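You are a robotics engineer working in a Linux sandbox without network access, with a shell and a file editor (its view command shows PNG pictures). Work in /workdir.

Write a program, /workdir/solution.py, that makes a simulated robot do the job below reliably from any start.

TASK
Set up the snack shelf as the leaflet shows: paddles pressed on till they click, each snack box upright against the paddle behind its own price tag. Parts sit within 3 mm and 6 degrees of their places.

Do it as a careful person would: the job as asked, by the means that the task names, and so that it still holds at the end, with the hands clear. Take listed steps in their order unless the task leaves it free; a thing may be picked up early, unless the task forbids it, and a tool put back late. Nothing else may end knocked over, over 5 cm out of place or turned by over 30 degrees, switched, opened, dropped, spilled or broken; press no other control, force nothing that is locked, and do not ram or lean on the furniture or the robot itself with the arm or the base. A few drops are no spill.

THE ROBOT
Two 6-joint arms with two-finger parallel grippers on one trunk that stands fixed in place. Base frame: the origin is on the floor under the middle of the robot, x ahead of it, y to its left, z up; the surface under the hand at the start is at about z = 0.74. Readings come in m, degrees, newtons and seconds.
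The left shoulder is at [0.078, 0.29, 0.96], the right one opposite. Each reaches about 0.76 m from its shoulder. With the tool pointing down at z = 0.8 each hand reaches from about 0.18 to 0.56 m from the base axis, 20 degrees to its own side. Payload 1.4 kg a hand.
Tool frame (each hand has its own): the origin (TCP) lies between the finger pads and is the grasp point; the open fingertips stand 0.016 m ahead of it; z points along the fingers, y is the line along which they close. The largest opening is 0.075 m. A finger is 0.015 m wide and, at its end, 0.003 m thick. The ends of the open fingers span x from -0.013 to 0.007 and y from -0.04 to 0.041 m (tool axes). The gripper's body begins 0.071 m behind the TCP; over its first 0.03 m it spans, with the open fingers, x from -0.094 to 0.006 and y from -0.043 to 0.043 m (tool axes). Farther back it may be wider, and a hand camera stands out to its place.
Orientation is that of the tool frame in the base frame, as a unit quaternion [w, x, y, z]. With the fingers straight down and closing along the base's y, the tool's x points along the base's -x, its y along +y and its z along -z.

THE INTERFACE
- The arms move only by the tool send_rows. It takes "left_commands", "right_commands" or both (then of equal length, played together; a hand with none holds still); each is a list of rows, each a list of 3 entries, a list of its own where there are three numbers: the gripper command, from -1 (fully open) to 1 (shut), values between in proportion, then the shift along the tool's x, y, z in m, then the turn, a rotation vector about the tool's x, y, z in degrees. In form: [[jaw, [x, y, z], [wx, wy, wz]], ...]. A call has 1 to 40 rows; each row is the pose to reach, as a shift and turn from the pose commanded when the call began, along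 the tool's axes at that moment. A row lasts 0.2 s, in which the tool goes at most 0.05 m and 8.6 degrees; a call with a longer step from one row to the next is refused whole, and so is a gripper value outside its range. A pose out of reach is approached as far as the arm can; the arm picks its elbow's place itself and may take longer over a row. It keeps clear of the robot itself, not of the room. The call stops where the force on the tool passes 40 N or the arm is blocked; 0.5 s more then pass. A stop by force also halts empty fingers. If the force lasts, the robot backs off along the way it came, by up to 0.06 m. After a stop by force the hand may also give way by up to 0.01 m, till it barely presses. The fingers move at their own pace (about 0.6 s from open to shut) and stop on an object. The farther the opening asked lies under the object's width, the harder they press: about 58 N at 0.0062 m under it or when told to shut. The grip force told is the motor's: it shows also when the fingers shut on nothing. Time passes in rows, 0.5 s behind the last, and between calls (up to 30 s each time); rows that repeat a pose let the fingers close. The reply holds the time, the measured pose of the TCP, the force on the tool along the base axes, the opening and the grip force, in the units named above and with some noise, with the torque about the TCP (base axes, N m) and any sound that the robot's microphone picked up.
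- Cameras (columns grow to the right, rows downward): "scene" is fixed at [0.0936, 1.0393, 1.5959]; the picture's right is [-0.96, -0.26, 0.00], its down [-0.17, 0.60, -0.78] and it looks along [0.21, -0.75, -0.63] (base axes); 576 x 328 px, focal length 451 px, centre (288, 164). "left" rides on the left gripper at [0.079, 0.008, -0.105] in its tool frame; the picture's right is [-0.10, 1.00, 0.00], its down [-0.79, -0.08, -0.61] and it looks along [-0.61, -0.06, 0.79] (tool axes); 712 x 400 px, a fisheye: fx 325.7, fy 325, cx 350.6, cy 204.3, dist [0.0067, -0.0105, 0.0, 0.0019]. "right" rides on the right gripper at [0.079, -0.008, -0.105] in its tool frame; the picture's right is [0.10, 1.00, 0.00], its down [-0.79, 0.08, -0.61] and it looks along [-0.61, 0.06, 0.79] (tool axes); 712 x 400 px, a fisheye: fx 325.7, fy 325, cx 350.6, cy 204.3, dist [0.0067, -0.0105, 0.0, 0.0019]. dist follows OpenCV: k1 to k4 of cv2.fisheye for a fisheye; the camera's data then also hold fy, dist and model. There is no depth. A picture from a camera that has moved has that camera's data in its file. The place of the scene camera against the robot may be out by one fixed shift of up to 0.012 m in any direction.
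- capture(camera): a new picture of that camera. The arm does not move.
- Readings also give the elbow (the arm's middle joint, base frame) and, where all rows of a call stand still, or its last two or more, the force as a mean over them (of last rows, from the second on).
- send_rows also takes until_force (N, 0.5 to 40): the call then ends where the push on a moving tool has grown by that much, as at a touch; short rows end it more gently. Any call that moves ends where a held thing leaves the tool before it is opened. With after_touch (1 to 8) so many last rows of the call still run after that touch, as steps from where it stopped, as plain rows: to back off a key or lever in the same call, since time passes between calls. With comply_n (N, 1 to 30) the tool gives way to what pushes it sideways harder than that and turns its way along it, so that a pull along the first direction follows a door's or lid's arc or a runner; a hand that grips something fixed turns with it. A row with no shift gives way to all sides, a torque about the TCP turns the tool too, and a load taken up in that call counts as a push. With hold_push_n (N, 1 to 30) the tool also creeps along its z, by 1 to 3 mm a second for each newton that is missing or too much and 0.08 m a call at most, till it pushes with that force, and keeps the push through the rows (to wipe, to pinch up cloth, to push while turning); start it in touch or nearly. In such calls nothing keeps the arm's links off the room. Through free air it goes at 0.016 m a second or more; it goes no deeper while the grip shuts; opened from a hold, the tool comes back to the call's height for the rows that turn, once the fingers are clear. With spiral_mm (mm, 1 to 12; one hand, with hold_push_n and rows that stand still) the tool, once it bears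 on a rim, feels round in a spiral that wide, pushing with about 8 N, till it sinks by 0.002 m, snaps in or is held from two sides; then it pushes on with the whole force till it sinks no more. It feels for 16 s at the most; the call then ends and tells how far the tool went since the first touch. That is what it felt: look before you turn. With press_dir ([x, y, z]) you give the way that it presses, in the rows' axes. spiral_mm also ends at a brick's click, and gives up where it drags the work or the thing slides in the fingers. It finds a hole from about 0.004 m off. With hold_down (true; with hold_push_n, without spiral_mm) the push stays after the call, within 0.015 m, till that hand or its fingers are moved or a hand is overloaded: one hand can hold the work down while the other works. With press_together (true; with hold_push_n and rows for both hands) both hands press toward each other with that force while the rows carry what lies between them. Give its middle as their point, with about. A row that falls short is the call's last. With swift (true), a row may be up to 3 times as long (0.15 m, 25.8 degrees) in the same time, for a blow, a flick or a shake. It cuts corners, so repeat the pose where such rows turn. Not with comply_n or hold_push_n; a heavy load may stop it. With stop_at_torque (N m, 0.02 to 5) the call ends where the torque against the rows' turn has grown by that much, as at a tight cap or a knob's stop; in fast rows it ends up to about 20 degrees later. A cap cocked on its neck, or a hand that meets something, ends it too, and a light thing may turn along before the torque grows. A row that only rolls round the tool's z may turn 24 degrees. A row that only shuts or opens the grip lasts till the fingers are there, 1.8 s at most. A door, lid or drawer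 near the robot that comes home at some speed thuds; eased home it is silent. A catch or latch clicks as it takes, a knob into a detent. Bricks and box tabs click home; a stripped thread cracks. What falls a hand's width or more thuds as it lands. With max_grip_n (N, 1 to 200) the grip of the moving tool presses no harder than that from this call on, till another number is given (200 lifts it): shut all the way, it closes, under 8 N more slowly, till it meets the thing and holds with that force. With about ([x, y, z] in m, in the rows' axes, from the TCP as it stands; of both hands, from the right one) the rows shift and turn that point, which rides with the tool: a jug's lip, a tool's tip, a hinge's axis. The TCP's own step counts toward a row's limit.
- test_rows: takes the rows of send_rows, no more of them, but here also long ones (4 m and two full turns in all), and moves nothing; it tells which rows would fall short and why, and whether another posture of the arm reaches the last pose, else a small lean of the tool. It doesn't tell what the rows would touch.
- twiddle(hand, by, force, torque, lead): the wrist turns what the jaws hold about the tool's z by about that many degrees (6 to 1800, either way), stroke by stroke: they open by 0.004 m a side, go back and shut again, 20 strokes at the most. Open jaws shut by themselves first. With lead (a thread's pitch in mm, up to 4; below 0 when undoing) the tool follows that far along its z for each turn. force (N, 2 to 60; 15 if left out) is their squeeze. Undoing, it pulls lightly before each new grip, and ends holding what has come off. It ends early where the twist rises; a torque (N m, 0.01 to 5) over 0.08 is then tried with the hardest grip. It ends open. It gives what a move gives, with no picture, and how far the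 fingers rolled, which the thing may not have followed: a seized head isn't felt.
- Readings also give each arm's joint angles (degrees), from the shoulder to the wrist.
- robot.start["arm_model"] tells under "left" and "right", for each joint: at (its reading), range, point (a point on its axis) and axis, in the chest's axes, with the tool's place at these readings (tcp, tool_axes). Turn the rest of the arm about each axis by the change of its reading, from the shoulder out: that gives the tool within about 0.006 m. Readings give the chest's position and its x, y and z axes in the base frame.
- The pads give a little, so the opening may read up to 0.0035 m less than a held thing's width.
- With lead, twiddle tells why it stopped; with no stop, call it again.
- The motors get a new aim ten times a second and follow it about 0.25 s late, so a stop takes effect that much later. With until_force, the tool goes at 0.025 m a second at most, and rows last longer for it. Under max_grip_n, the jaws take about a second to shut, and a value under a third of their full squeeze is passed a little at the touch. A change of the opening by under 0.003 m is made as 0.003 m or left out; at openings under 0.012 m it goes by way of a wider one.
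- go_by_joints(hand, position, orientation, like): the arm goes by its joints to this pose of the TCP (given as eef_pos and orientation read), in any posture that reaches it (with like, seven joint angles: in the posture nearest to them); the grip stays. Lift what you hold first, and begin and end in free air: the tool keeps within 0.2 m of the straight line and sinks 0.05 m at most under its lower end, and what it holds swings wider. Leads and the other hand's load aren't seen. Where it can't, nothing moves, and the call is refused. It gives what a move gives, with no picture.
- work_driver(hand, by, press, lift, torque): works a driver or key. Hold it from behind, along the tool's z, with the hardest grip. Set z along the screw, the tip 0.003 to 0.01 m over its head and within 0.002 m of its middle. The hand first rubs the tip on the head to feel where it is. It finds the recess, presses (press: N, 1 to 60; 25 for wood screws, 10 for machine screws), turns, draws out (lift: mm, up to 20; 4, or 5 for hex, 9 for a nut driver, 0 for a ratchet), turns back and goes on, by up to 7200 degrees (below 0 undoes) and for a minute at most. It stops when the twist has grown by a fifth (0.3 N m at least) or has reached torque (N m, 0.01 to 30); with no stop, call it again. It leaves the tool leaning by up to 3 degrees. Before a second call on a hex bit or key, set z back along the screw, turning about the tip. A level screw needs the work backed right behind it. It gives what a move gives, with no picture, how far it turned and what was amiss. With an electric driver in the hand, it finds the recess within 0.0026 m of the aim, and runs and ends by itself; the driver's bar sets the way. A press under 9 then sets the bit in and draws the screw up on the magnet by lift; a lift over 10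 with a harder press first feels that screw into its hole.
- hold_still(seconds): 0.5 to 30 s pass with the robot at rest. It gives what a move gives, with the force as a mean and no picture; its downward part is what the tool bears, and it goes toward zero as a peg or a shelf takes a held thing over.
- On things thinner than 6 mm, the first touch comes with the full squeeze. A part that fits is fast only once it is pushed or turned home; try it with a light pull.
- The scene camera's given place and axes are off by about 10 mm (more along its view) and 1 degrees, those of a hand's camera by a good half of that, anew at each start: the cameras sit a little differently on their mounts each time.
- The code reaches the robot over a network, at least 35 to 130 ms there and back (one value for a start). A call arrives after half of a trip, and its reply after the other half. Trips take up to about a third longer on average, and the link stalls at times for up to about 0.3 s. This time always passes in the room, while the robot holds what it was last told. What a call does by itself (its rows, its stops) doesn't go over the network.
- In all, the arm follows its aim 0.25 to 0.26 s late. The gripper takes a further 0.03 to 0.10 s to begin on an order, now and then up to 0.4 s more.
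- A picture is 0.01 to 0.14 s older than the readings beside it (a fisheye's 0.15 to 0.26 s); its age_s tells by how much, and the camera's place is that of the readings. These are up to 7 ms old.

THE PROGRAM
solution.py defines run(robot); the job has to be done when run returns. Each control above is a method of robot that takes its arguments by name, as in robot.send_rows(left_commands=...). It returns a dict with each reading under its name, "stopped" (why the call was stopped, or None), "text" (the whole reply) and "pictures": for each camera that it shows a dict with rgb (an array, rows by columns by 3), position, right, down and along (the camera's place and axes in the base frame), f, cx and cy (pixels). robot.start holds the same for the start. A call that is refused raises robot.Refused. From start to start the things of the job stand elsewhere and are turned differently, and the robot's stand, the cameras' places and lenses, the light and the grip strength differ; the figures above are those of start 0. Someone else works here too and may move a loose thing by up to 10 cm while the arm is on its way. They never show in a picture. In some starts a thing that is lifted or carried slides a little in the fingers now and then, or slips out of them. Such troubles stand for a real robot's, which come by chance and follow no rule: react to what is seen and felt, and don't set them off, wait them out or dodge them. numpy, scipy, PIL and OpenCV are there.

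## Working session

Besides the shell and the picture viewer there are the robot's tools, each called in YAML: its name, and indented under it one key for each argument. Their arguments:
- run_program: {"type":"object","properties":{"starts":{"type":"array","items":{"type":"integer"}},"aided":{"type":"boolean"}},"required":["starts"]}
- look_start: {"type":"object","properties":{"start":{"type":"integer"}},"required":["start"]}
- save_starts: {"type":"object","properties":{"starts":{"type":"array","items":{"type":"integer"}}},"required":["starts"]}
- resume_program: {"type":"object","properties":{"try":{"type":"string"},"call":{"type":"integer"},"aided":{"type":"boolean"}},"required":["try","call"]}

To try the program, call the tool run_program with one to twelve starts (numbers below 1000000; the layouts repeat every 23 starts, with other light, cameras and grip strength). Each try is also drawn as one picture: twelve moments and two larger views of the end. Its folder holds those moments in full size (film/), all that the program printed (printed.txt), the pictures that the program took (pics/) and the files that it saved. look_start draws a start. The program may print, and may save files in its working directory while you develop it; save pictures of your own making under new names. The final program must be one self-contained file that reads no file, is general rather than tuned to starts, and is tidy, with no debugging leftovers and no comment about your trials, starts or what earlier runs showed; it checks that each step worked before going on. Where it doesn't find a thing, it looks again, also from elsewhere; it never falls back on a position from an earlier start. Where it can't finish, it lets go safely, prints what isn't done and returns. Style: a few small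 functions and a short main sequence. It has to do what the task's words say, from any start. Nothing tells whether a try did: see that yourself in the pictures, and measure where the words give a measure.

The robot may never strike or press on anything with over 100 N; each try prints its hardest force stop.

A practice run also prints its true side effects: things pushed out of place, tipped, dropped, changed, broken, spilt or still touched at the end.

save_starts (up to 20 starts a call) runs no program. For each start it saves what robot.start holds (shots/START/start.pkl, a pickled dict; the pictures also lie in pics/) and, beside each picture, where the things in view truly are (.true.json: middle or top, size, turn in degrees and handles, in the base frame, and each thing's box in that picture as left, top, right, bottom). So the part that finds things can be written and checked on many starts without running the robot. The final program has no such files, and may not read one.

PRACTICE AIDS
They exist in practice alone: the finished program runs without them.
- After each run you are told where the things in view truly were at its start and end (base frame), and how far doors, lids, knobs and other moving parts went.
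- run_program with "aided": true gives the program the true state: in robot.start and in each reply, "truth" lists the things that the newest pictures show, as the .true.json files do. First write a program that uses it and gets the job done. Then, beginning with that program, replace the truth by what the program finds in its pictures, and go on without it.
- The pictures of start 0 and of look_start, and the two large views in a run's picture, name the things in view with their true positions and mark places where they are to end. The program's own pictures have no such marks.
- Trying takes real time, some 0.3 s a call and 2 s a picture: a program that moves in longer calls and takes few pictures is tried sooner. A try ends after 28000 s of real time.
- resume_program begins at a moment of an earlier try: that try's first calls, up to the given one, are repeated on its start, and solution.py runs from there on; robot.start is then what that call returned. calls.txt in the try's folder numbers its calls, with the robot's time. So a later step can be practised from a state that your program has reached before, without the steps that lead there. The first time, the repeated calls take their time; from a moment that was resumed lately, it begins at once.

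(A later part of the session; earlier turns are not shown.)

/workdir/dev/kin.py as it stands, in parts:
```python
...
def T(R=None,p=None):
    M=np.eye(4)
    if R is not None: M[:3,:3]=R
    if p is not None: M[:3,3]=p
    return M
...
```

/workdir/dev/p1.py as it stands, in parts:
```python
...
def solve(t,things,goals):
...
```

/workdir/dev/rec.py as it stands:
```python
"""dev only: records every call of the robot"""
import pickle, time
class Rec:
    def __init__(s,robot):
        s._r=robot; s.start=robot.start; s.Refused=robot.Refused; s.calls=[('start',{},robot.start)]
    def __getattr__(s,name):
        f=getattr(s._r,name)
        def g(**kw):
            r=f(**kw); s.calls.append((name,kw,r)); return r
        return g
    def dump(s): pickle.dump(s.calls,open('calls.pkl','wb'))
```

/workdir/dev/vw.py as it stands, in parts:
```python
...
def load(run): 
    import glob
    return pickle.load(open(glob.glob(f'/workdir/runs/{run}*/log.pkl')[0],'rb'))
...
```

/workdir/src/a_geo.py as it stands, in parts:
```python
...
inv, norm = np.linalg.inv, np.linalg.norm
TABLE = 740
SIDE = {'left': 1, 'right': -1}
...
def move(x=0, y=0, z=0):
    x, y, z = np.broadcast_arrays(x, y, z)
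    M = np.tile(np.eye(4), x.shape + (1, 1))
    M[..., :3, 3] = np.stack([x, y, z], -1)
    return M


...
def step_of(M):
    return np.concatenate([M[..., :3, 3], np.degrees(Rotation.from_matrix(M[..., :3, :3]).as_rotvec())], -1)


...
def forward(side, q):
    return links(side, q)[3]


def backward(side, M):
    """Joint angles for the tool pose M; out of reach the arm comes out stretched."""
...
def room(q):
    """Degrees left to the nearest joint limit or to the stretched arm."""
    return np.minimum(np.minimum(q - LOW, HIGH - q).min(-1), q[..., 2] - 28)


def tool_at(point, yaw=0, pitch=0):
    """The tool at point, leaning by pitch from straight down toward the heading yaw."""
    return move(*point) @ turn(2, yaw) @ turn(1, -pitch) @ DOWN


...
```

```bash
cd /workdir
cat > solution.py <<'EOF'
import sys; sys.path[:0]=['/workdir/dev','/workdir/src']
from a_geo import *
from rec import Rec
import pickle
EDGE=np.array([[-.5,-1.9,-1.05,-.85,-.9,-.85],[.5,1.35,1.1,.8,.9,.85]])
LOG=[]
class Arm:
    def __init__(s,robot,name):
        s.robot,s.name,s.side=robot,name,SIDE[name]; s.read(robot.start); s.aim=s.q.copy(); s.jaw=-1; s.way=np.zeros(6)
    def read(s,r):
        w,x,y,z=r[s.name+'_orientation']; M=move(*np.array(r[s.name+'_eef_pos'])*1e3-[0,0,TABLE]); M[:3,:3]=Rotation.from_quat([x,y,z,w]).as_matrix()
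        q=np.delete(r[s.name+'_joint angles'],2); F=inv(forward(s.side,q)); J=step_of(F@forward(s.side,q+np.eye(6)*.01)).T*100
        W=np.array([.3,.3,.3,.6,.6,.6]); s.q=q+np.linalg.solve(J.T@(J*W[:,None]**2)+np.eye(6),J.T@(W**2*step_of(F@M))); s.M=M
        s.gap=r[s.name+'_finger_gap']*1e3; s.reply=r
    def run(s,aims,**kw):
        path=[]; at=s.aim
        for a in aims:
            d=step_of(inv(forward(s.side,at))@forward(s.side,a)); n=int(max(norm(d[:3])/38,norm(d[3:])/7,abs(a-at).max()/7))+1
            path+=list(np.linspace(at,a,n+1)[1:]); at=a
        for k in range(0,len(path),40):
            st=step_of(inv(forward(s.side,s.aim))@forward(s.side,np.array(path[k:k+40])))
            r=s.robot.send_rows(**{s.name+'_commands':[[s.jaw,(v[:3]/1e3).tolist(),v[3:].tolist()] for v in st]},**kw); s.aim=path[k:k+40][-1]; s.read(r)
            if r['stopped']: print('STOP',r['stopped'])
    def go(s,q):
        s.way=np.sign(q-s.q); a=q+np.where(s.way>0,EDGE[1],EDGE[0])*.8; s.run([a,a])
    def nudge(s,M,W):
        F=forward(s.side,s.q); err=lambda A:np.concatenate([A[...,:3,3]-F[:3,3],step_of(A@inv(F))[...,3:]],-1)
        J=err(forward(s.side,s.q+np.eye(6)*.01)).T*100*W[:,None]; e=err(M)*W; base=np.array([2,2,2,1,1,1.]); lam=base.copy()
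        for _ in range(3):
            dq=np.linalg.solve(J.T@J+np.diag(lam**2),J.T@e); lam=np.where(dq*s.way<0,base*np.array([1.5,3,3,1.5,1.5,1.5]),lam)
        dq[abs(dq)<.04]=0; way=np.where(dq==0,s.way,np.sign(dq)); edge=np.where(way>0,EDGE[1],EDGE[0])
        slack=(s.aim-s.q)*way; hold=np.where(way==s.way,np.maximum(slack,abs(edge)*.75),abs(edge)*.75)
        a=np.where(dq==0,s.aim,s.q+dq+hold*way); q0=s.q; s.way=way; s.run([a,a]); LOG.append(('n',s.name,q0,dq,a,s.q))
        F=forward(s.side,s.q); return err(M)
    def shot(s,tag):
        r=s.robot.capture(camera=s.name); LOG.append(('pic',s.name,tag,s.q,s.aim,s.gap,r['pictures'][s.name],r.get('truth'),s.M))
SURVEY=[(380,70,230,-15,15),(420,-30,215,-35,25),(300,110,215,-60,0),(290,250,215,0,0),(300,470,215,15,0),(480,450,235,5,18),(500,230,240,0,22),(500,80,225,-15,28),(450,200,200,-75,12),(420,330,190,50,10)]
PARK=(230,420,225,0,0)
def at(s,v): return backward(s,tool_at((v[0],v[1]*s,v[2]),v[3]*s,v[4]))
def run(robot):
    np.set_printoptions(precision=1,suppress=True,linewidth=190)
    A=[Arm(robot,h) for h in SIDE]
    for a in A: a.go(at(a.side,PARK))
    for a in A:
        for v in SURVEY: a.go(at(a.side,v)); a.shot('survey')
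        if a.side>0: a.go(backward(1,tool_at((520,60,230),-8,52))); a.shot('leaflet')
        M=tool_at((500,60*a.side,170),0,25); a.go(backward(a.side,M)); W=np.array([4,4,.7,1,1,2.])
        for k in range(7): e=a.nudge(M@np.eye(4) if k<4 else move(z=-3*(k-3))@M,W); print(e[:3],e[3:],end=' | ')
        print()
        a.go(at(a.side,PARK))
    pickle.dump(LOG,open('log.pkl','wb'))
if __name__=='__main__':
    for v in SURVEY+[PARK]: print(at(1,v).round(),room(at(1,v)))
    print(room(backward(1,tool_at((520,60,230),-8,52))))
EOF
python3 solution.py
```

```text
[36. 23. 78. 65. 95. 20.] 18.335766500864693
[43. 36. 63. 56. 93.  7.] 27.39655546201889
[ 41.  17.  91.  72.  90. -19.] 10.76101386316229
[ 10.   2. 109.  70.  90.  10.] 13.266985510315777
[-33.  14.  94.  72.  90. -18.] 11.477404312276022
[-20.  33.  62.  67.  85. -14.] 15.803302936878666
[ 9. 29. 69. 61. 94.  9.] 22.22262562561764
[28. 34. 65. 53. 96. 11.] 29.74121231241282
[ 15.  29.  76.  69.  80. -59.] 14.31016565391836
[-6. 20. 91. 62. 97. 43.] 21.457523212125352
[-29.  -6. 113.  72.  90. -29.] 10.713474806851778
64.09459737070098
```

run_program:
  starts: [0,2,4,5,7,9]
  aided: true

```text
start 0: the program crashed; ended at 83 s after 62 calls; force stops 0; side effects: none; picture: runs/009_start0/film.png
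truly, at the start (base frame, m): spare snack shelf middle [0.463, 0.004, 0.775], turned -90.0 degrees; lane divider middle [0.496, -0.168, 0.775], turned -85.0 degrees; lane divider middle [0.5, -0.212, 0.775], turned -85.0 degrees; pusher track middle [0.387, 0.244, 0.755], turned 104.0 degrees; yellow price tag middle [0.313, -0.238, 0.761], turned -106.0 degrees; yellow oat bites box middle [0.336, 0.411, 0.787], turned -74.0 degrees; pusher track middle [0.246, 0.07, 0.755], turned 154.0 degrees; red price tag middle [0.244, -0.218, 0.761], turned -106.0 degrees; red raisins box middle [0.465, 0.372, 0.787], turned -108.0 degrees; pusher track middle [0.606, 0.259, 0.755], turned 48.0 degrees; green price tag middle [0.279, -0.228, 0.761], turned -106.0 degrees; green apple chips box middle [0.404, -0.392, 0.787], turned -63.0 degrees; pusher paddle middle [0.675, -0.221, 0.753], turned 33.0 degrees; pusher paddle middle [0.589, -0.316, 0.777], turned -72.0 degrees; pusher paddle middle [0.409, -0.291, 0.777], turned -98.0 degrees; tag block middle [0.279, -0.228, 0.747], turned -106.0 degrees
truly, at the end (base frame, m): spare snack shelf middle [0.463, 0.004, 0.775], turned -90.0 degrees; lane divider middle [0.496, -0.168, 0.775], turned -85.0 degrees; lane divider middle [0.5, -0.212, 0.775], turned -85.0 degrees; pusher track middle [0.387, 0.244, 0.755], turned 104.0 degrees; yellow price tag middle [0.313, -0.238, 0.761], turned -106.0 degrees; yellow oat bites box middle [0.336, 0.411, 0.787], turned -74.0 degrees; pusher track middle [0.246, 0.07, 0.755], turned 154.0 degrees; red price tag middle [0.244, -0.218, 0.761], turned -106.0 degrees; red raisins box middle [0.465, 0.372, 0.787], turned -108.0 degrees; pusher track middle [0.606, 0.259, 0.755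], turned 48.0 degrees; green price tag middle [0.279, -0.228, 0.761], turned -106.0 degrees; pusher paddle middle [0.675, -0.221, 0.753], turned 33.0 degrees; pusher paddle middle [0.589, -0.316, 0.777], turned -72.0 degrees; pusher paddle middle [0.409, -0.291, 0.777], turned -98.0 degrees; divider rack middle [0.498, -0.19, 0.75], turned 5.0 degrees; tag block middle [0.279, -0.228, 0.747], turned -106.0 degrees
[ 1.1 -0.5 -0.5] [ 0.1  0.2 -0.2] | [-3.7  2.  -1.5] [ 0.4  0.7 -0.1] | [ 1.1 -0.5  0.4] [-0.2 -0.5 -0.1] | [ 1.7 -1.2  1.6] [-0.3 -0.6 -0.1] | [ 1.5 -1.2 -0.5] [-0.3 -0.7 -0.1] | [-2.1  1.  -2.8] [ 0.2  0.2 -0.1] | [-0.8  0.4 -0.9] [-0.2 -0.4 -0. ] | 
[-2.2 -2.2 -1. ] [ 0.3  1.  -0.4] | [-0.5 -0.6  0.2] [ 0.4  0.4 -0.3] | [0.8 1.2 1.3] [ 0.3 -0.1  0.3] | [ 0.4  1.4 -1.2] [0.2 0.1 0.2] | [-0.6 -0.8 -2.1] [-0.2  0.1 -0.1] | [ 1.2  0.4 -0.2] [ 0.  -0.3 -0.1] | [ 0.8  0.  -1.5] [-0.1 -0.3 -0. ] | 
Traceback (most recent call last):
  File "solution.py", line 50, in run
    a.go(at(a.side,PARK))
    ~~~~^^^^^^^^^^^^^^^^^
  File "solution.py", line 25, in go
    s.way=np.sign(q-s.q); a=q+np.where(s.way>0,EDGE[1],EDGE[0])*.8; s.run([a,a])
                                                                    ~~~~~^^^^^^^
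  File "solution.py", line 22, in run
    r=s.robot.send_rows(**{s.name+'_commands':[[s.jaw,(v[:3]/1e3).tolist(),v[3:].tolist()] for v in st]},**kw); s.aim=path[k:k+40][-1]; s.read(r)
Refused: row 1 steps farther than a row can; nothing moved

start 2: the program crashed; ended at 80 s after 62 calls; force stops 0; side effects: none; picture: runs/009_start2/film.png
truly, at the start (base frame, m): spare snack shelf middle [0.495, -0.003, 0.775], turned -90.0 degrees; lane divider middle [0.372, -0.193, 0.775], turned -75.0 degrees; lane divider middle [0.383, -0.236, 0.775], turned -75.0 degrees; pusher track middle [0.346, 0.206, 0.755], turned 84.0 degrees; yellow price tag middle [0.441, -0.315, 0.761], turned -90.0 degrees; yellow oat bites box middle [0.45, 0.317, 0.787], turned -81.0 degrees; pusher track middle [0.578, 0.316, 0.755], turned -2.0 degrees; red price tag middle [0.369, -0.315, 0.761], turned -90.0 degrees; red raisins box middle [0.421, 0.416, 0.787], turned -55.0 degrees; pusher track middle [0.255, 0.366, 0.755], turned -172.0 degrees; green price tag middle [0.405, -0.315, 0.761], turned -90.0 degrees; green apple chips box middle [0.27, -0.388, 0.787], turned -68.0 degrees; pusher paddle middle [0.7, -0.305, 0.777], turned -104.0 degrees; pusher paddle middle [0.609, -0.283, 0.777], turned -74.0 degrees; pusher paddle middle [0.447, -0.422, 0.753], turned -110.0 degrees; tag block middle [0.405, -0.315, 0.747], turned -90.0 degrees
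truly, at the end (base frame, m): spare snack shelf middle [0.495, -0.003, 0.775], turned -90.0 degrees; lane divider middle [0.372, -0.193, 0.775], turned -75.0 degrees; lane divider middle [0.383, -0.236, 0.775], turned -75.0 degrees; pusher track middle [0.346, 0.206, 0.755], turned 84.0 degrees; yellow price tag middle [0.441, -0.315, 0.761], turned -90.0 degrees; yellow oat bites box middle [0.45, 0.317, 0.787], turned -81.0 degrees; pusher track middle [0.578, 0.316, 0.755], turned -2.0 degrees; red price tag middle [0.369, -0.315, 0.761], turned -90.0 degrees; red raisins box middle [0.421, 0.416, 0.787], turned -55.0 degrees; pusher track middle [0.255, 0.366, 0.755], turned -172.0 degrees; green price tag middle [0.405, -0.315, 0.761], turned -90.0 degrees; green apple chips box middle [0.27, -0.388, 0.787], turned -68.0 degrees; pusher paddle middle [0.7, -0.305, 0.777], turned -104.0 degrees; pusher paddle middle [0.609, -0.283, 0.777], turned -74.0 degrees; pusher paddle middle [0.447, -0.422, 0.753], turned -110.0 degrees; divider rack middle [0.377, -0.214, 0.75], turned 15.0 degrees
[-2.2  1.4 -1.6] [0.6 0.7 0.1] | [-1.7  0.7 -1.3] [ 0.5  0.5 -0.1] | [-0.  -0.4  0.2] [ 0.1  0.  -0. ] | [-0.1 -0.4  0.2] [ 0.1  0.  -0. ] | [-0.1 -0.7  1.1] [-0.1 -0.3 -0.1] | [-0.5  2.2 -2. ] [0.1 0.  0.1] | [-1.  -1.3 -0.3] [-0.6 -0.4 -0.1] | 
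[-1.8 -1.  -0.7] [ 0.3  0.9 -0. ] | [-2.4 -1.2 -1.3] [0.1 1.  0.1] | [-0.6  0.4 -0.9] [0.2 0.2 0. ] | [-0.3  0.4 -0.9] [0.1 0.1 0.1] | [-0.7 -0.4 -2.3] [-0.1  0.   0.1] | [ 1.4  0.6 -0.3] [ 0.2 -0.7 -0.1] | [0.1 0.4 2. ] [ 0.4 -0.8  0.1] | 
Traceback (most recent call last):
  File "solution.py", line 50, in run
    a.go(at(a.side,PARK))
    ~~~~^^^^^^^^^^^^^^^^^
  File "solution.py", line 25, in go
    s.way=np.sign(q-s.q); a=q+np.where(s.way>0,EDGE[1],EDGE[0])*.8; s.run([a,a])
                                                                    ~~~~~^^^^^^^
  File "solution.py", line 22, in run
    r=s.robot.send_rows(**{s.name+'_commands':[[s.jaw,(v[:3]/1e3).tolist(),v[3:].tolist()] for v in st]},**kw); s.aim=path[k:k+40][-1]; s.read(r)
Refused: row 1 steps farther than a row can; nothing moved

start 4: the program ran to its end; ended at 82 s after 62 calls; force stops 0; side effects: none; picture: runs/009_start4/film.png
truly, at the start (base frame, m): spare snack shelf middle [0.49, -0.09, 0.775], turned -87.0 degrees; lane divider middle [0.517, -0.278, 0.775], turned -88.0 degrees; lane divider middle [0.518, -0.322, 0.775], turned -88.0 degrees; pusher track middle [0.483, 0.136, 0.755], turned -67.0 degrees; yellow price tag middle [0.434, -0.412, 0.761], turned -82.0 degrees; yellow oat bites box middle [0.49, 0.246, 0.787], turned 88.0 degrees; pusher track middle [0.642, -0.099, 0.755], turned 175.0 degrees; red price tag middle [0.363, -0.422, 0.761], turned -82.0 degrees; red raisins box middle [0.631, 0.208, 0.787], turned -122.0 degrees; pusher track middle [0.297, 0.214, 0.755], turned 176.0 degrees; green price tag middle [0.399, -0.417, 0.761], turned -82.0 degrees; green apple chips box middle [0.389, -0.511, 0.787], turned 9.0 degrees; pusher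 paddle middle [0.743, -0.378, 0.777], turned -61.0 degrees; pusher paddle middle [0.537, -0.385, 0.777], turned -66.0 degrees; pusher paddle middle [0.504, -0.499, 0.777], turned -64.0 degrees; tag block middle [0.399, -0.417, 0.747], turned -82.0 degrees
truly, at the end (base frame, m): spare snack shelf middle [0.49, -0.09, 0.775], turned -87.0 degrees; lane divider middle [0.517, -0.278, 0.775], turned -88.0 degrees; lane divider middle [0.518, -0.322, 0.775], turned -88.0 degrees; pusher track middle [0.483, 0.136, 0.755], turned -67.0 degrees; yellow price tag middle [0.434, -0.412, 0.761], turned -82.0 degrees; yellow oat bites box middle [0.49, 0.246, 0.787], turned 88.0 degrees; pusher track middle [0.642, -0.099, 0.755], turned 175.0 degrees; red price tag middle [0.363, -0.422, 0.761], turned -82.0 degrees; red raisins box middle [0.631, 0.208, 0.787], turned -122.0 degrees; pusher track middle [0.297, 0.214, 0.755], turned 176.0 degrees; green price tag middle [0.399, -0.417, 0.761], turned -82.0 degrees; green apple chips box middle [0.389, -0.511, 0.787], turned 9.0 degrees; pusher paddle middle [0.743, -0.378, 0.777], turned -61.0 degrees; pusher paddle middle [0.537, -0.385, 0.777], turned -66.0 degrees; pusher paddle middle [0.504, -0.499, 0.777], turned -64.0 degrees; tag block middle [0.399, -0.417, 0.747], turned -82.0 degrees
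[ 1.   0.1 -0.6] [ 0.4 -0.1  0.2] | [-1.3  1.   0.3] [ 0.3  0.1 -0.2] | [-1.1  0.5  0.3] [ 0.2  0.1 -0. ] | [-1.5  0.4  0.4] [ 0.2  0.1 -0.1] | [ 0.7  2.2 -2.3] [ 0.1 -0.2  0.2] | [-0.3 -1.5 -2.4] [-0.6 -0.4 -0.1] | [1.6 1.2 1.5] [-0.7 -1.1  0.2] | 
[-1.1  0.3 -1.1] [ 0.3  0.7 -0.1] | [-1.4 -0.4 -1.8] [ 0.1  0.7 -0. ] | [-1.2 -0.7 -0.9] [-0.   0.5  0. ] | [ 1.3 -0.1  1.2] [ 0.2 -0.4 -0.1] | [ 0.4 -0.5 -0.4] [ 0.2 -0.4 -0.1] | [-0.1  0.3 -2.4] [ 0.2 -0.5  0.1] | [-0.1 -0.1 -1.5] [ 0.3 -0.7  0.1] |

start 5: the program ran to its end; ended at 81 s after 62 calls; force stops 0; side effects: none; picture: runs/009_start5/film.png
truly, at the start (base frame, m): spare snack shelf middle [0.418, -0.092, 0.775], turned -172.0 degrees; lane divider middle [0.492, -0.236, 0.775], turned -88.0 degrees; lane divider middle [0.493, -0.28, 0.775], turned -88.0 degrees; pusher track middle [0.234, 0.196, 0.755], turned 137.0 degrees; yellow price tag middle [0.361, -0.344, 0.761], turned -95.0 degrees; yellow oat bites box middle [0.459, 0.265, 0.787], turned 131.0 degrees; pusher track middle [0.643, 0.325, 0.755], turned 13.0 degrees; red price tag middle [0.289, -0.337, 0.761], turned -95.0 degrees; red raisins box middle [0.469, 0.424, 0.787], turned 82.0 degrees; pusher track middle [0.603, 0.149, 0.755], turned 139.0 degrees; green price tag middle [0.325, -0.34, 0.761], turned -95.0 degrees; green apple chips box middle [0.352, -0.427, 0.787], turned -89.0 degrees; pusher paddle middle [0.655, -0.312, 0.777], turned -103.0 degrees; pusher paddle middle [0.536, -0.398, 0.777], turned -67.0 degrees; pusher paddle middle [0.449, -0.448, 0.777], turned -88.0 degrees; tag block middle [0.325, -0.34, 0.747], turned -95.0 degrees
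truly, at the end (base frame, m): spare snack shelf middle [0.418, -0.092, 0.775], turned -172.0 degrees; lane divider middle [0.492, -0.236, 0.775], turned -88.0 degrees; lane divider middle [0.493, -0.28, 0.775], turned -88.0 degrees; pusher track middle [0.234, 0.196, 0.755], turned 137.0 degrees; yellow price tag middle [0.361, -0.344, 0.761], turned -95.0 degrees; yellow oat bites box middle [0.459, 0.265, 0.787], turned 131.0 degrees; pusher track middle [0.643, 0.325, 0.755], turned 13.0 degrees; red price tag middle [0.289, -0.337, 0.761], turned -95.0 degrees; red raisins box middle [0.469, 0.424, 0.787], turned 82.0 degrees; pusher track middle [0.603, 0.149, 0.755], turned 139.0 degrees; green price tag middle [0.325, -0.34, 0.761], turned -95.0 degrees; green apple chips box middle [0.352, -0.427, 0.787], turned -89.0 degrees; pusher paddle middle [0.655, -0.312, 0.777], turned -103.0 degrees; pusher paddle middle [0.536, -0.398, 0.777], turned -67.0 degrees; pusher paddle middle [0.449, -0.448, 0.777], turned -88.0 degrees; tag block middle [0.325, -0.34, 0.747], turned -95.0 degrees
[ 1.7  2.  -0.7] [ 0.3 -0.   0.1] | [-1.6 -0.3 -0.7] [ 0.1  0.2 -0. ] | [-0.3  2.5 -0.7] [0.4 0.1 0.2] | [ 0.2 -1.8 -0.2] [-0.3 -0.2  0.1] | [ 0.6  2.3 -1.4] [ 0.2 -0.3  0.4] | [-1.  -0.5 -2.3] [-0.  -0.3 -0. ] | [1.2 2.5 0.6] [-0.2 -1.   0.4] | 
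[ 0.5 -1.8 -0.7] [ 0.8  0.7 -0.5] | [-0.2 -1.5 -0.2] [ 0.7  0.6 -0.3] | [-2.2  1.9  0. ] [0.4 0.5 0.5] | [ 0.6 -1.7  0.1] [ 0.1  0.  -0.3] | [0.3 1.7 0.4] [ 0.6 -0.4  0.1] | [ 0.8 -1.8 -0. ] [ 0.5 -0.6 -0.2] | [-0.5  1.  -2.6] [ 0.6 -0.6  0.2] |

start 7: the program crashed; ended at 40 s after 33 calls; force stops 0; side effects: none; picture: runs/009_start7/film.png
truly, at the start (base frame, m): spare snack shelf middle [0.461, 0.107, 0.775], turned -96.0 degrees; lane divider middle [0.508, -0.087, 0.775], turned -77.0 degrees; lane divider middle [0.518, -0.13, 0.775], turned -77.0 degrees; pusher track middle [0.347, 0.353, 0.755], turned 112.0 degrees; yellow price tag middle [0.509, -0.221, 0.761], turned -84.0 degrees; yellow oat bites box middle [0.357, 0.539, 0.787], turned -82.0 degrees; pusher track middle [0.581, 0.358, 0.755], turned 82.0 degrees; red price tag middle [0.438, -0.228, 0.761], turned -84.0 degrees; red raisins box middle [0.527, 0.568, 0.787], turned -5.0 degrees; pusher track middle [0.565, 0.481, 0.755], turned 101.0 degrees; green price tag middle [0.474, -0.224, 0.761], turned -84.0 degrees; green apple chips box middle [0.341, -0.278, 0.787], turned -123.0 degrees; pusher paddle middle [0.676, -0.269, 0.753], turned 137.0 degrees; pusher paddle middle [0.589, -0.224, 0.777], turned -73.0 degrees; pusher paddle middle [0.543, -0.36, 0.753], turned 143.0 degrees; tag block middle [0.474, -0.224, 0.747], turned -84.0 degrees
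truly, at the end (base frame, m): spare snack shelf middle [0.461, 0.107, 0.775], turned -96.0 degrees; lane divider middle [0.508, -0.087, 0.775], turned -77.0 degrees; lane divider middle [0.518, -0.13, 0.775], turned -77.0 degrees; pusher track middle [0.347, 0.353, 0.755], turned 112.0 degrees; yellow price tag middle [0.509, -0.221, 0.761], turned -84.0 degrees; yellow oat bites box middle [0.357, 0.539, 0.787], turned -82.0 degrees; pusher track middle [0.581, 0.358, 0.755], turned 82.0 degrees; red price tag middle [0.438, -0.228, 0.761], turned -84.0 degrees; red raisins box middle [0.527, 0.568, 0.787], turned -5.0 degrees; pusher track middle [0.565, 0.481, 0.755], turned 101.0 degrees; green price tag middle [0.474, -0.224, 0.761], turned -84.0 degrees; green apple chips box middle [0.341, -0.278, 0.787], turned -123.0 degrees; pusher paddle middle [0.676, -0.269, 0.753], turned 137.0 degrees; pusher paddle middle [0.589, -0.224, 0.777], turned -73.0 degrees; pusher paddle middle [0.543, -0.36, 0.753], turned 143.0 degrees; divider rack middle [0.513, -0.109, 0.75], turned 13.0 degrees
[ 1.  -0.1  0.5] [ 0.2 -0.2  0. ] | [ 0.5 -0.1  0.4] [ 0.2 -0.1  0. ] | [0.2 0.  0.2] [ 0.2 -0.1  0. ] | [0.  0.  0.3] [ 0.2 -0.1 -0. ] | [-0.7  0.4 -2.6] [ 0.2  0.1 -0. ] | [ 0.  -0.4 -0. ] [-0.1 -0.5 -0.1] | [ 1.  -0.9 -1.7] [-0.2 -0.7 -0. ] | 
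Traceback (most recent call last):
  File "solution.py", line 50, in run
    a.go(at(a.side,PARK))
    ~~~~^^^^^^^^^^^^^^^^^
  File "solution.py", line 25, in go
    s.way=np.sign(q-s.q); a=q+np.where(s.way>0,EDGE[1],EDGE[0])*.8; s.run([a,a])
                                                                    ~~~~~^^^^^^^
  File "solution.py", line 22, in run
    r=s.robot.send_rows(**{s.name+'_commands':[[s.jaw,(v[:3]/1e3).tolist(),v[3:].tolist()] for v in st]},**kw); s.aim=path[k:k+40][-1]; s.read(r)
Refused: row 1 steps farther than a row can; nothing moved

start 9: the program crashed; ended at 81 s after 62 calls; force stops 0; side effects: none; picture: runs/009_start9/film.png
truly, at the start (base frame, m): spare snack shelf middle [0.493, -0.131, 0.775], turned 5.0 degrees; lane divider middle [0.457, -0.279, 0.775], turned -101.0 degrees; lane divider middle [0.448, -0.322, 0.775], turned -101.0 degrees; pusher track middle [0.318, 0.046, 0.755], turned -88.0 degrees; yellow price tag middle [0.484, -0.409, 0.761], turned -95.0 degrees; yellow oat bites box middle [0.448, 0.293, 0.787], turned -80.0 degrees; pusher track middle [0.581, 0.242, 0.755], turned -172.0 degrees; red price tag middle [0.412, -0.403, 0.761], turned -95.0 degrees; red raisins box middle [0.507, 0.328, 0.787], turned -90.0 degrees; pusher track middle [0.311, 0.209, 0.755], turned 7.0 degrees; green price tag middle [0.448, -0.406, 0.761], turned -95.0 degrees; green apple chips box middle [0.428, -0.542, 0.787], turned -60.0 degrees; pusher paddle middle [0.637, -0.305, 0.753], turned 37.0 degrees; pusher paddle middle [0.541, -0.402, 0.753], turned 1.0 degrees; pusher paddle middle [0.529, -0.505, 0.777], turned -109.0 degrees; tag block middle [0.448, -0.406, 0.747], turned -95.0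 degrees
truly, at the end (base frame, m): spare snack shelf middle [0.493, -0.131, 0.775], turned 5.0 degrees; lane divider middle [0.457, -0.279, 0.775], turned -101.0 degrees; lane divider middle [0.448, -0.322, 0.775], turned -101.0 degrees; pusher track middle [0.318, 0.046, 0.755], turned -88.0 degrees; yellow price tag middle [0.484, -0.409, 0.761], turned -95.0 degrees; yellow oat bites box middle [0.448, 0.293, 0.787], turned -80.0 degrees; pusher track middle [0.581, 0.242, 0.755], turned -172.0 degrees; red raisins box middle [0.507, 0.328, 0.787], turned -90.0 degrees; pusher paddle middle [0.637, -0.305, 0.753], turned 37.0 degrees; pusher paddle middle [0.541, -0.402, 0.753], turned 1.0 degrees; pusher paddle middle [0.529, -0.505, 0.777], turned -109.0 degrees; divider rack middle [0.452, -0.301, 0.75], turned -11.0 degrees; snack shelf leaflet middle [0.798, 0.029, 0.873], turned -79.0 degrees
[ 0.6  0.6 -1.4] [ 0.2  0.3 -0.1] | [-0.9  0.7 -1.6] [0.4 0.2 0.1] | [-1.2 -0.  -1.8] [0.2 0.3 0.2] | [0.3 2.6 0. ] [0.2 0.1 0.4] | [-0.6 -0.9  0.5] [-0.3 -0.2 -0.1] | [ 1.   2.1 -1.2] [-0.2 -0.4  0.1] | [ 0.  -1.5  2.9] [-0.9 -1.   0.1] | 
[-0.3  0.4  0.7] [ 0.6 -0.  -0.2] | [-1.2 -0.2 -2.9] [ 0.3 -0.  -0.1] | [ 1.1 -0.1 -0.2] [ 0.3 -0.8  0.1] | [ 0.7  0.4 -0.3] [ 0.4 -0.7  0. ] | [ 0.8  0.6 -0.4] [ 0.6 -1.   0. ] | [-0.4  0.  -1.9] [ 0.5 -0.9  0. ] | [-0.3  0.4  0.3] [ 0.8 -1.3 -0. ] | 
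Traceback (most recent call last):
  File "solution.py", line 50, in run
    a.go(at(a.side,PARK))
    ~~~~^^^^^^^^^^^^^^^^^
  File "solution.py", line 25, in go
    s.way=np.sign(q-s.q); a=q+np.where(s.way>0,EDGE[1],EDGE[0])*.8; s.run([a,a])
                                                                    ~~~~~^^^^^^^
  File "solution.py", line 22, in run
    r=s.robot.send_rows(**{s.name+'_commands':[[s.jaw,(v[:3]/1e3).tolist(),v[3:].tolist()] for v in st]},**kw); s.aim=path[k:k+40][-1]; s.read(r)
Refused: row 1 steps farther than a row can; nothing moved
```

```bash
cd /workdir; python3 - <<'EOF'
import pickle,numpy as np
np.set_printoptions(precision=2,suppress=True,linewidth=190,floatmode='fixed',sign=' ')
for r in ('009_start4','009_start5'):
  L=pickle.load(open(f'runs/{r}/log.pkl','rb'))
  for l in L:
    if l[0]=='n': print(l[1][0],'want',l[3],'got',l[5]-l[2],'a-q0',l[4]-l[2],'a-q',l[4]-l[5])
EOF
```

```text
l want [ 0.00  0.09  0.00  0.20  0.00  0.17] got [-0.10  0.25 -0.51  0.91 -0.38  0.16] a-q0 [-0.44  1.78 -1.83  1.98 -0.68  1.10] a-q [-0.34  1.53 -1.32  1.06 -0.30  0.94]
l want [ 0.00  0.11 -0.05 -0.17  0.13  0.06] got [ 0.02  0.54 -0.68  0.02  0.28  0.30] a-q0 [-0.34  1.64 -1.37 -0.81  0.80  0.99] a-q [-0.36  1.10 -0.70 -0.83  0.53  0.69]
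l want [ 0.00  0.00  0.00  0.38  0.07 -0.15] got [-0.02 -0.01 -0.01  0.09  0.02 -0.18] a-q0 [-0.36  1.10 -0.70  0.98  0.75 -0.79] a-q [-0.34  1.11 -0.69  0.89  0.73 -0.61]
l want [ 0.00  0.00  0.00  0.30  0.00  0.00] got [-0.03  0.06 -0.10  0.03  0.01 -0.01] a-q0 [-0.34  1.11 -0.69  1.19  0.73 -0.61] a-q [-0.31  1.04 -0.59  1.17  0.72 -0.60]
l want [ 0.04  0.23  0.00  0.27  0.00  0.00] got [ 0.30  0.02 -0.01  0.27 -0.01  0.07] a-q0 [ 0.42  1.27 -0.59  1.44  0.72 -0.60] a-q [ 0.12  1.25 -0.58  1.17  0.73 -0.67]
l want [-0.16  0.54  0.00 -0.06  0.27 -0.07] got [-0.27  0.33  0.02  0.09  0.41 -0.19] a-q0 [-0.53  1.79 -0.58 -0.70  1.00 -0.74] a-q [-0.26  1.46 -0.60 -0.79  0.60 -0.54]
l want [ 0.09  0.56  0.00 -0.26 -0.20  0.10] got [ 0.29  0.84 -0.01 -0.08 -0.23  0.12] a-q0 [ 0.46  2.02 -0.60 -1.05 -0.87  0.74] a-q [ 0.18  1.18 -0.59 -0.97 -0.64  0.62]
r want [-0.45  0.11 -0.10 -0.56  0.78 -0.47] got [-0.55  0.11 -0.30 -0.60  0.70 -0.82] a-q0 [-0.82  1.59 -1.62 -1.28  1.62 -1.70] a-q [-0.28  1.48 -1.32 -0.69  0.92 -0.87]
r want [ 0.00  0.10  0.00  0.18 -0.19  0.18] got [ 0.01  0.03 -0.18  0.06 -0.12  0.21] a-q0 [-0.28  1.58 -1.32  0.78 -0.86  0.82] a-q [-0.28  1.55 -1.14  0.72 -0.75  0.61]
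r want [ 0.00  0.15  0.00  0.30 -0.20  0.05] got [-0.03  0.10 -0.00 -0.01 -0.18  0.08] a-q0 [-0.28  1.71 -1.14  1.01 -0.94  0.69] a-q [-0.25  1.60 -1.13  1.03 -0.77  0.61]
r want [ 0.00  0.06  0.00  0.32 -0.11  0.00] got [-0.01  0.39 -0.39  0.92 -0.30 -0.07] a-q0 [-0.25  1.66 -1.13  1.34 -0.88  0.61] a-q [-0.24  1.28 -0.74  0.42 -0.58  0.68]
r want [-0.08  0.21  0.00 -0.30  0.00  0.06] got [-0.02  0.35 -0.28 -0.02 -0.02  0.07] a-q0 [-0.45  1.49 -0.74 -0.94 -0.58  0.74] a-q [-0.43  1.14 -0.46 -0.92 -0.56  0.67]
r want [-0.07  0.34  0.00 -0.13  0.00  0.00] got [-0.12  0.13 -0.01 -0.03 -0.02  0.01] a-q0 [-0.50  1.49 -0.46 -1.05 -0.56  0.67] a-q [-0.38  1.35 -0.45 -1.02 -0.55  0.66]
r want [ 0.00  0.54  0.04 -0.17 -0.05  0.00] got [ 0.02  0.27  0.38 -0.49 -0.03  0.12] a-q0 [-0.38  1.89  0.87 -1.19 -0.73  0.66] a-q [-0.40  1.62  0.48 -0.70 -0.70  0.54]
l want [ 0.09  0.06  0.00  0.00 -0.17  0.22] got [ 0.34  0.01 -0.09  0.21 -0.25  0.50] a-q0 [ 0.46  1.41 -1.21  0.96 -0.93  1.17] a-q [ 0.13  1.39 -1.13  0.75 -0.68  0.67]
l want [-0.20  0.10  0.00 -0.13  0.25 -0.16] got [-0.34  0.28 -0.44 -0.04  0.16 -0.32] a-q0 [-0.57  1.50 -1.13 -0.76  0.93 -0.80] a-q [-0.23  1.22 -0.68 -0.73  0.76 -0.48]
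l want [ 0.09  0.04  0.00  0.27 -0.08  0.06] got [ 0.28  0.05 -0.08  0.01 -0.19  0.12] a-q0 [ 0.47  1.26 -0.68  0.87 -0.75  0.69] a-q [ 0.19  1.21 -0.61  0.86 -0.56  0.57]
l want [-0.15  0.00  0.00  0.34  0.21 -0.04] got [-0.28 -0.01  0.01  0.58  0.29 -0.29] a-q0 [-0.53  1.21 -0.61  1.20  0.89 -0.68] a-q [-0.25  1.22 -0.61  0.62  0.60 -0.39]
l want [ 0.11  0.36  0.00 -0.31 -0.14  0.19] got [ 0.30  0.27 -0.03 -0.40 -0.39  0.18] a-q0 [ 0.48  1.57 -0.61 -0.95 -0.82  0.83] a-q [ 0.19  1.30 -0.59 -0.55 -0.43  0.65]
l want [-0.19  0.44  0.00  0.00  0.25  0.05] got [-0.31  0.22  0.07 -0.15  0.19  0.00] a-q0 [-0.56  1.74 -0.59 -0.55  0.93  0.71] a-q [-0.25  1.52 -0.66 -0.40  0.74  0.70]
l want [ 0.08  0.52  0.04  0.00 -0.06  0.09] got [ 0.35  0.71 -0.02 -0.02 -0.18 -0.00] a-q0 [ 0.45  2.04  0.87 -0.40 -0.73  0.79] a-q [ 0.10  1.33  0.89 -0.38 -0.55  0.79]
r want [-0.67  0.23 -0.14 -0.95  1.05 -0.64] got [-0.49  0.55 -0.82 -0.49  0.89 -1.13] a-q0 [-1.05  2.00 -2.00 -1.81  1.73 -2.08] a-q [-0.56  1.45 -1.18 -1.32  0.84 -0.95]
r want [-0.27  0.05  0.00  0.11 -0.16  0.24] got [-0.11  0.18 -0.21  0.09 -0.09  0.22] a-q0 [-0.83  1.50 -1.18  0.71 -0.83  0.88] a-q [-0.72  1.33 -0.97  0.62 -0.74  0.66]
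r want [-0.23  0.00  0.00  0.23 -0.24  0.13] got [-0.53  0.02 -0.01 -0.01 -0.17  0.27] a-q0 [-0.95  1.33 -0.97  0.85 -0.98  0.79] a-q [-0.42  1.30 -0.96  0.85 -0.81  0.52]
r want [ 0.14  0.00  0.00  0.25 -0.53 -0.06] got [ 0.31  0.01 -0.07  0.23 -0.65 -0.18] a-q0 [ 0.51  1.30 -0.96  1.11 -1.34 -0.70] a-q [ 0.20  1.29 -0.89  0.87 -0.69 -0.52]
r want [-0.16  0.29  0.00  0.00  0.13  0.00] got [-0.29  0.43 -0.12  0.36  0.20 -0.00] a-q0 [-0.54  1.58 -0.89  0.87  0.80 -0.52] a-q [-0.24  1.15 -0.77  0.51  0.60 -0.52]
r want [ 0.09  0.29  0.00 -0.32 -0.18  0.08] got [ 0.34  0.56 -0.40  0.01 -0.11  0.11] a-q0 [ 0.47  1.44 -0.77 -0.96 -0.85  0.71] a-q [ 0.12  0.88 -0.37 -0.97 -0.74  0.60]
r want [-0.19  0.29  0.00 -0.07  0.12  0.00] got [-0.32  0.01  0.07 -0.03  0.13  0.04] a-q0 [-0.56  1.30 -0.37 -1.04  0.80  0.60] a-q [-0.24  1.30 -0.44 -1.01  0.67  0.56]
```

```bash
cd /workdir; python3 - <<'EOF'
s=open('solution.py').read()
s=s.replace("""            d=step_of(inv(forward(s.side,at))@forward(s.side,a)); n=int(max(norm(d[:3])/38,norm(d[3:])/7,abs(a-at).max()/7))+1
""","""            P=forward(s.side,np.linspace(at,a,9)); d=step_of(inv(P[:-1])@P[1:])*8; n=int(max(norm(d[:,:3],axis=1).max()/46,norm(d[:,3:],axis=1).max()/8))+1
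""")
a=s.index("        M=tool_at((500,60*a.side,170)"); b=s.index("        a.go(at(a.side,PARK))\n    pickle")
s=s[:a]+"""        M=tool_at((500,60*a.side,150),0,25); qt=backward(a.side,M); a.go(qt)
        for n in (1,4):
            way=np.sign(qt-backward(a.side,move(z=15)@M)); way[[0,4,5]]=1; way[2]=-1; aim=qt+np.where(way>0,EDGE[1],EDGE[0])*.8
            for k in range(6):
                back=aim-way*(EDGE[1]-EDGE[0]+np.array([.4,1.2,.9,1.2,.6,.6])); a.run([back,back]+list(np.linspace(back,aim,n+3)[3:])+[aim]); LOG.append(('ilc',a.name,n,aim,a.q,qt,forward(a.side,a.q)[:3,3]-M[:3,3]))
                if k>0: aim=aim+(qt-a.q)*.8
"""+s[b:]
open('solution.py','w').write(s)
EOF
```

```text
(no output)
```

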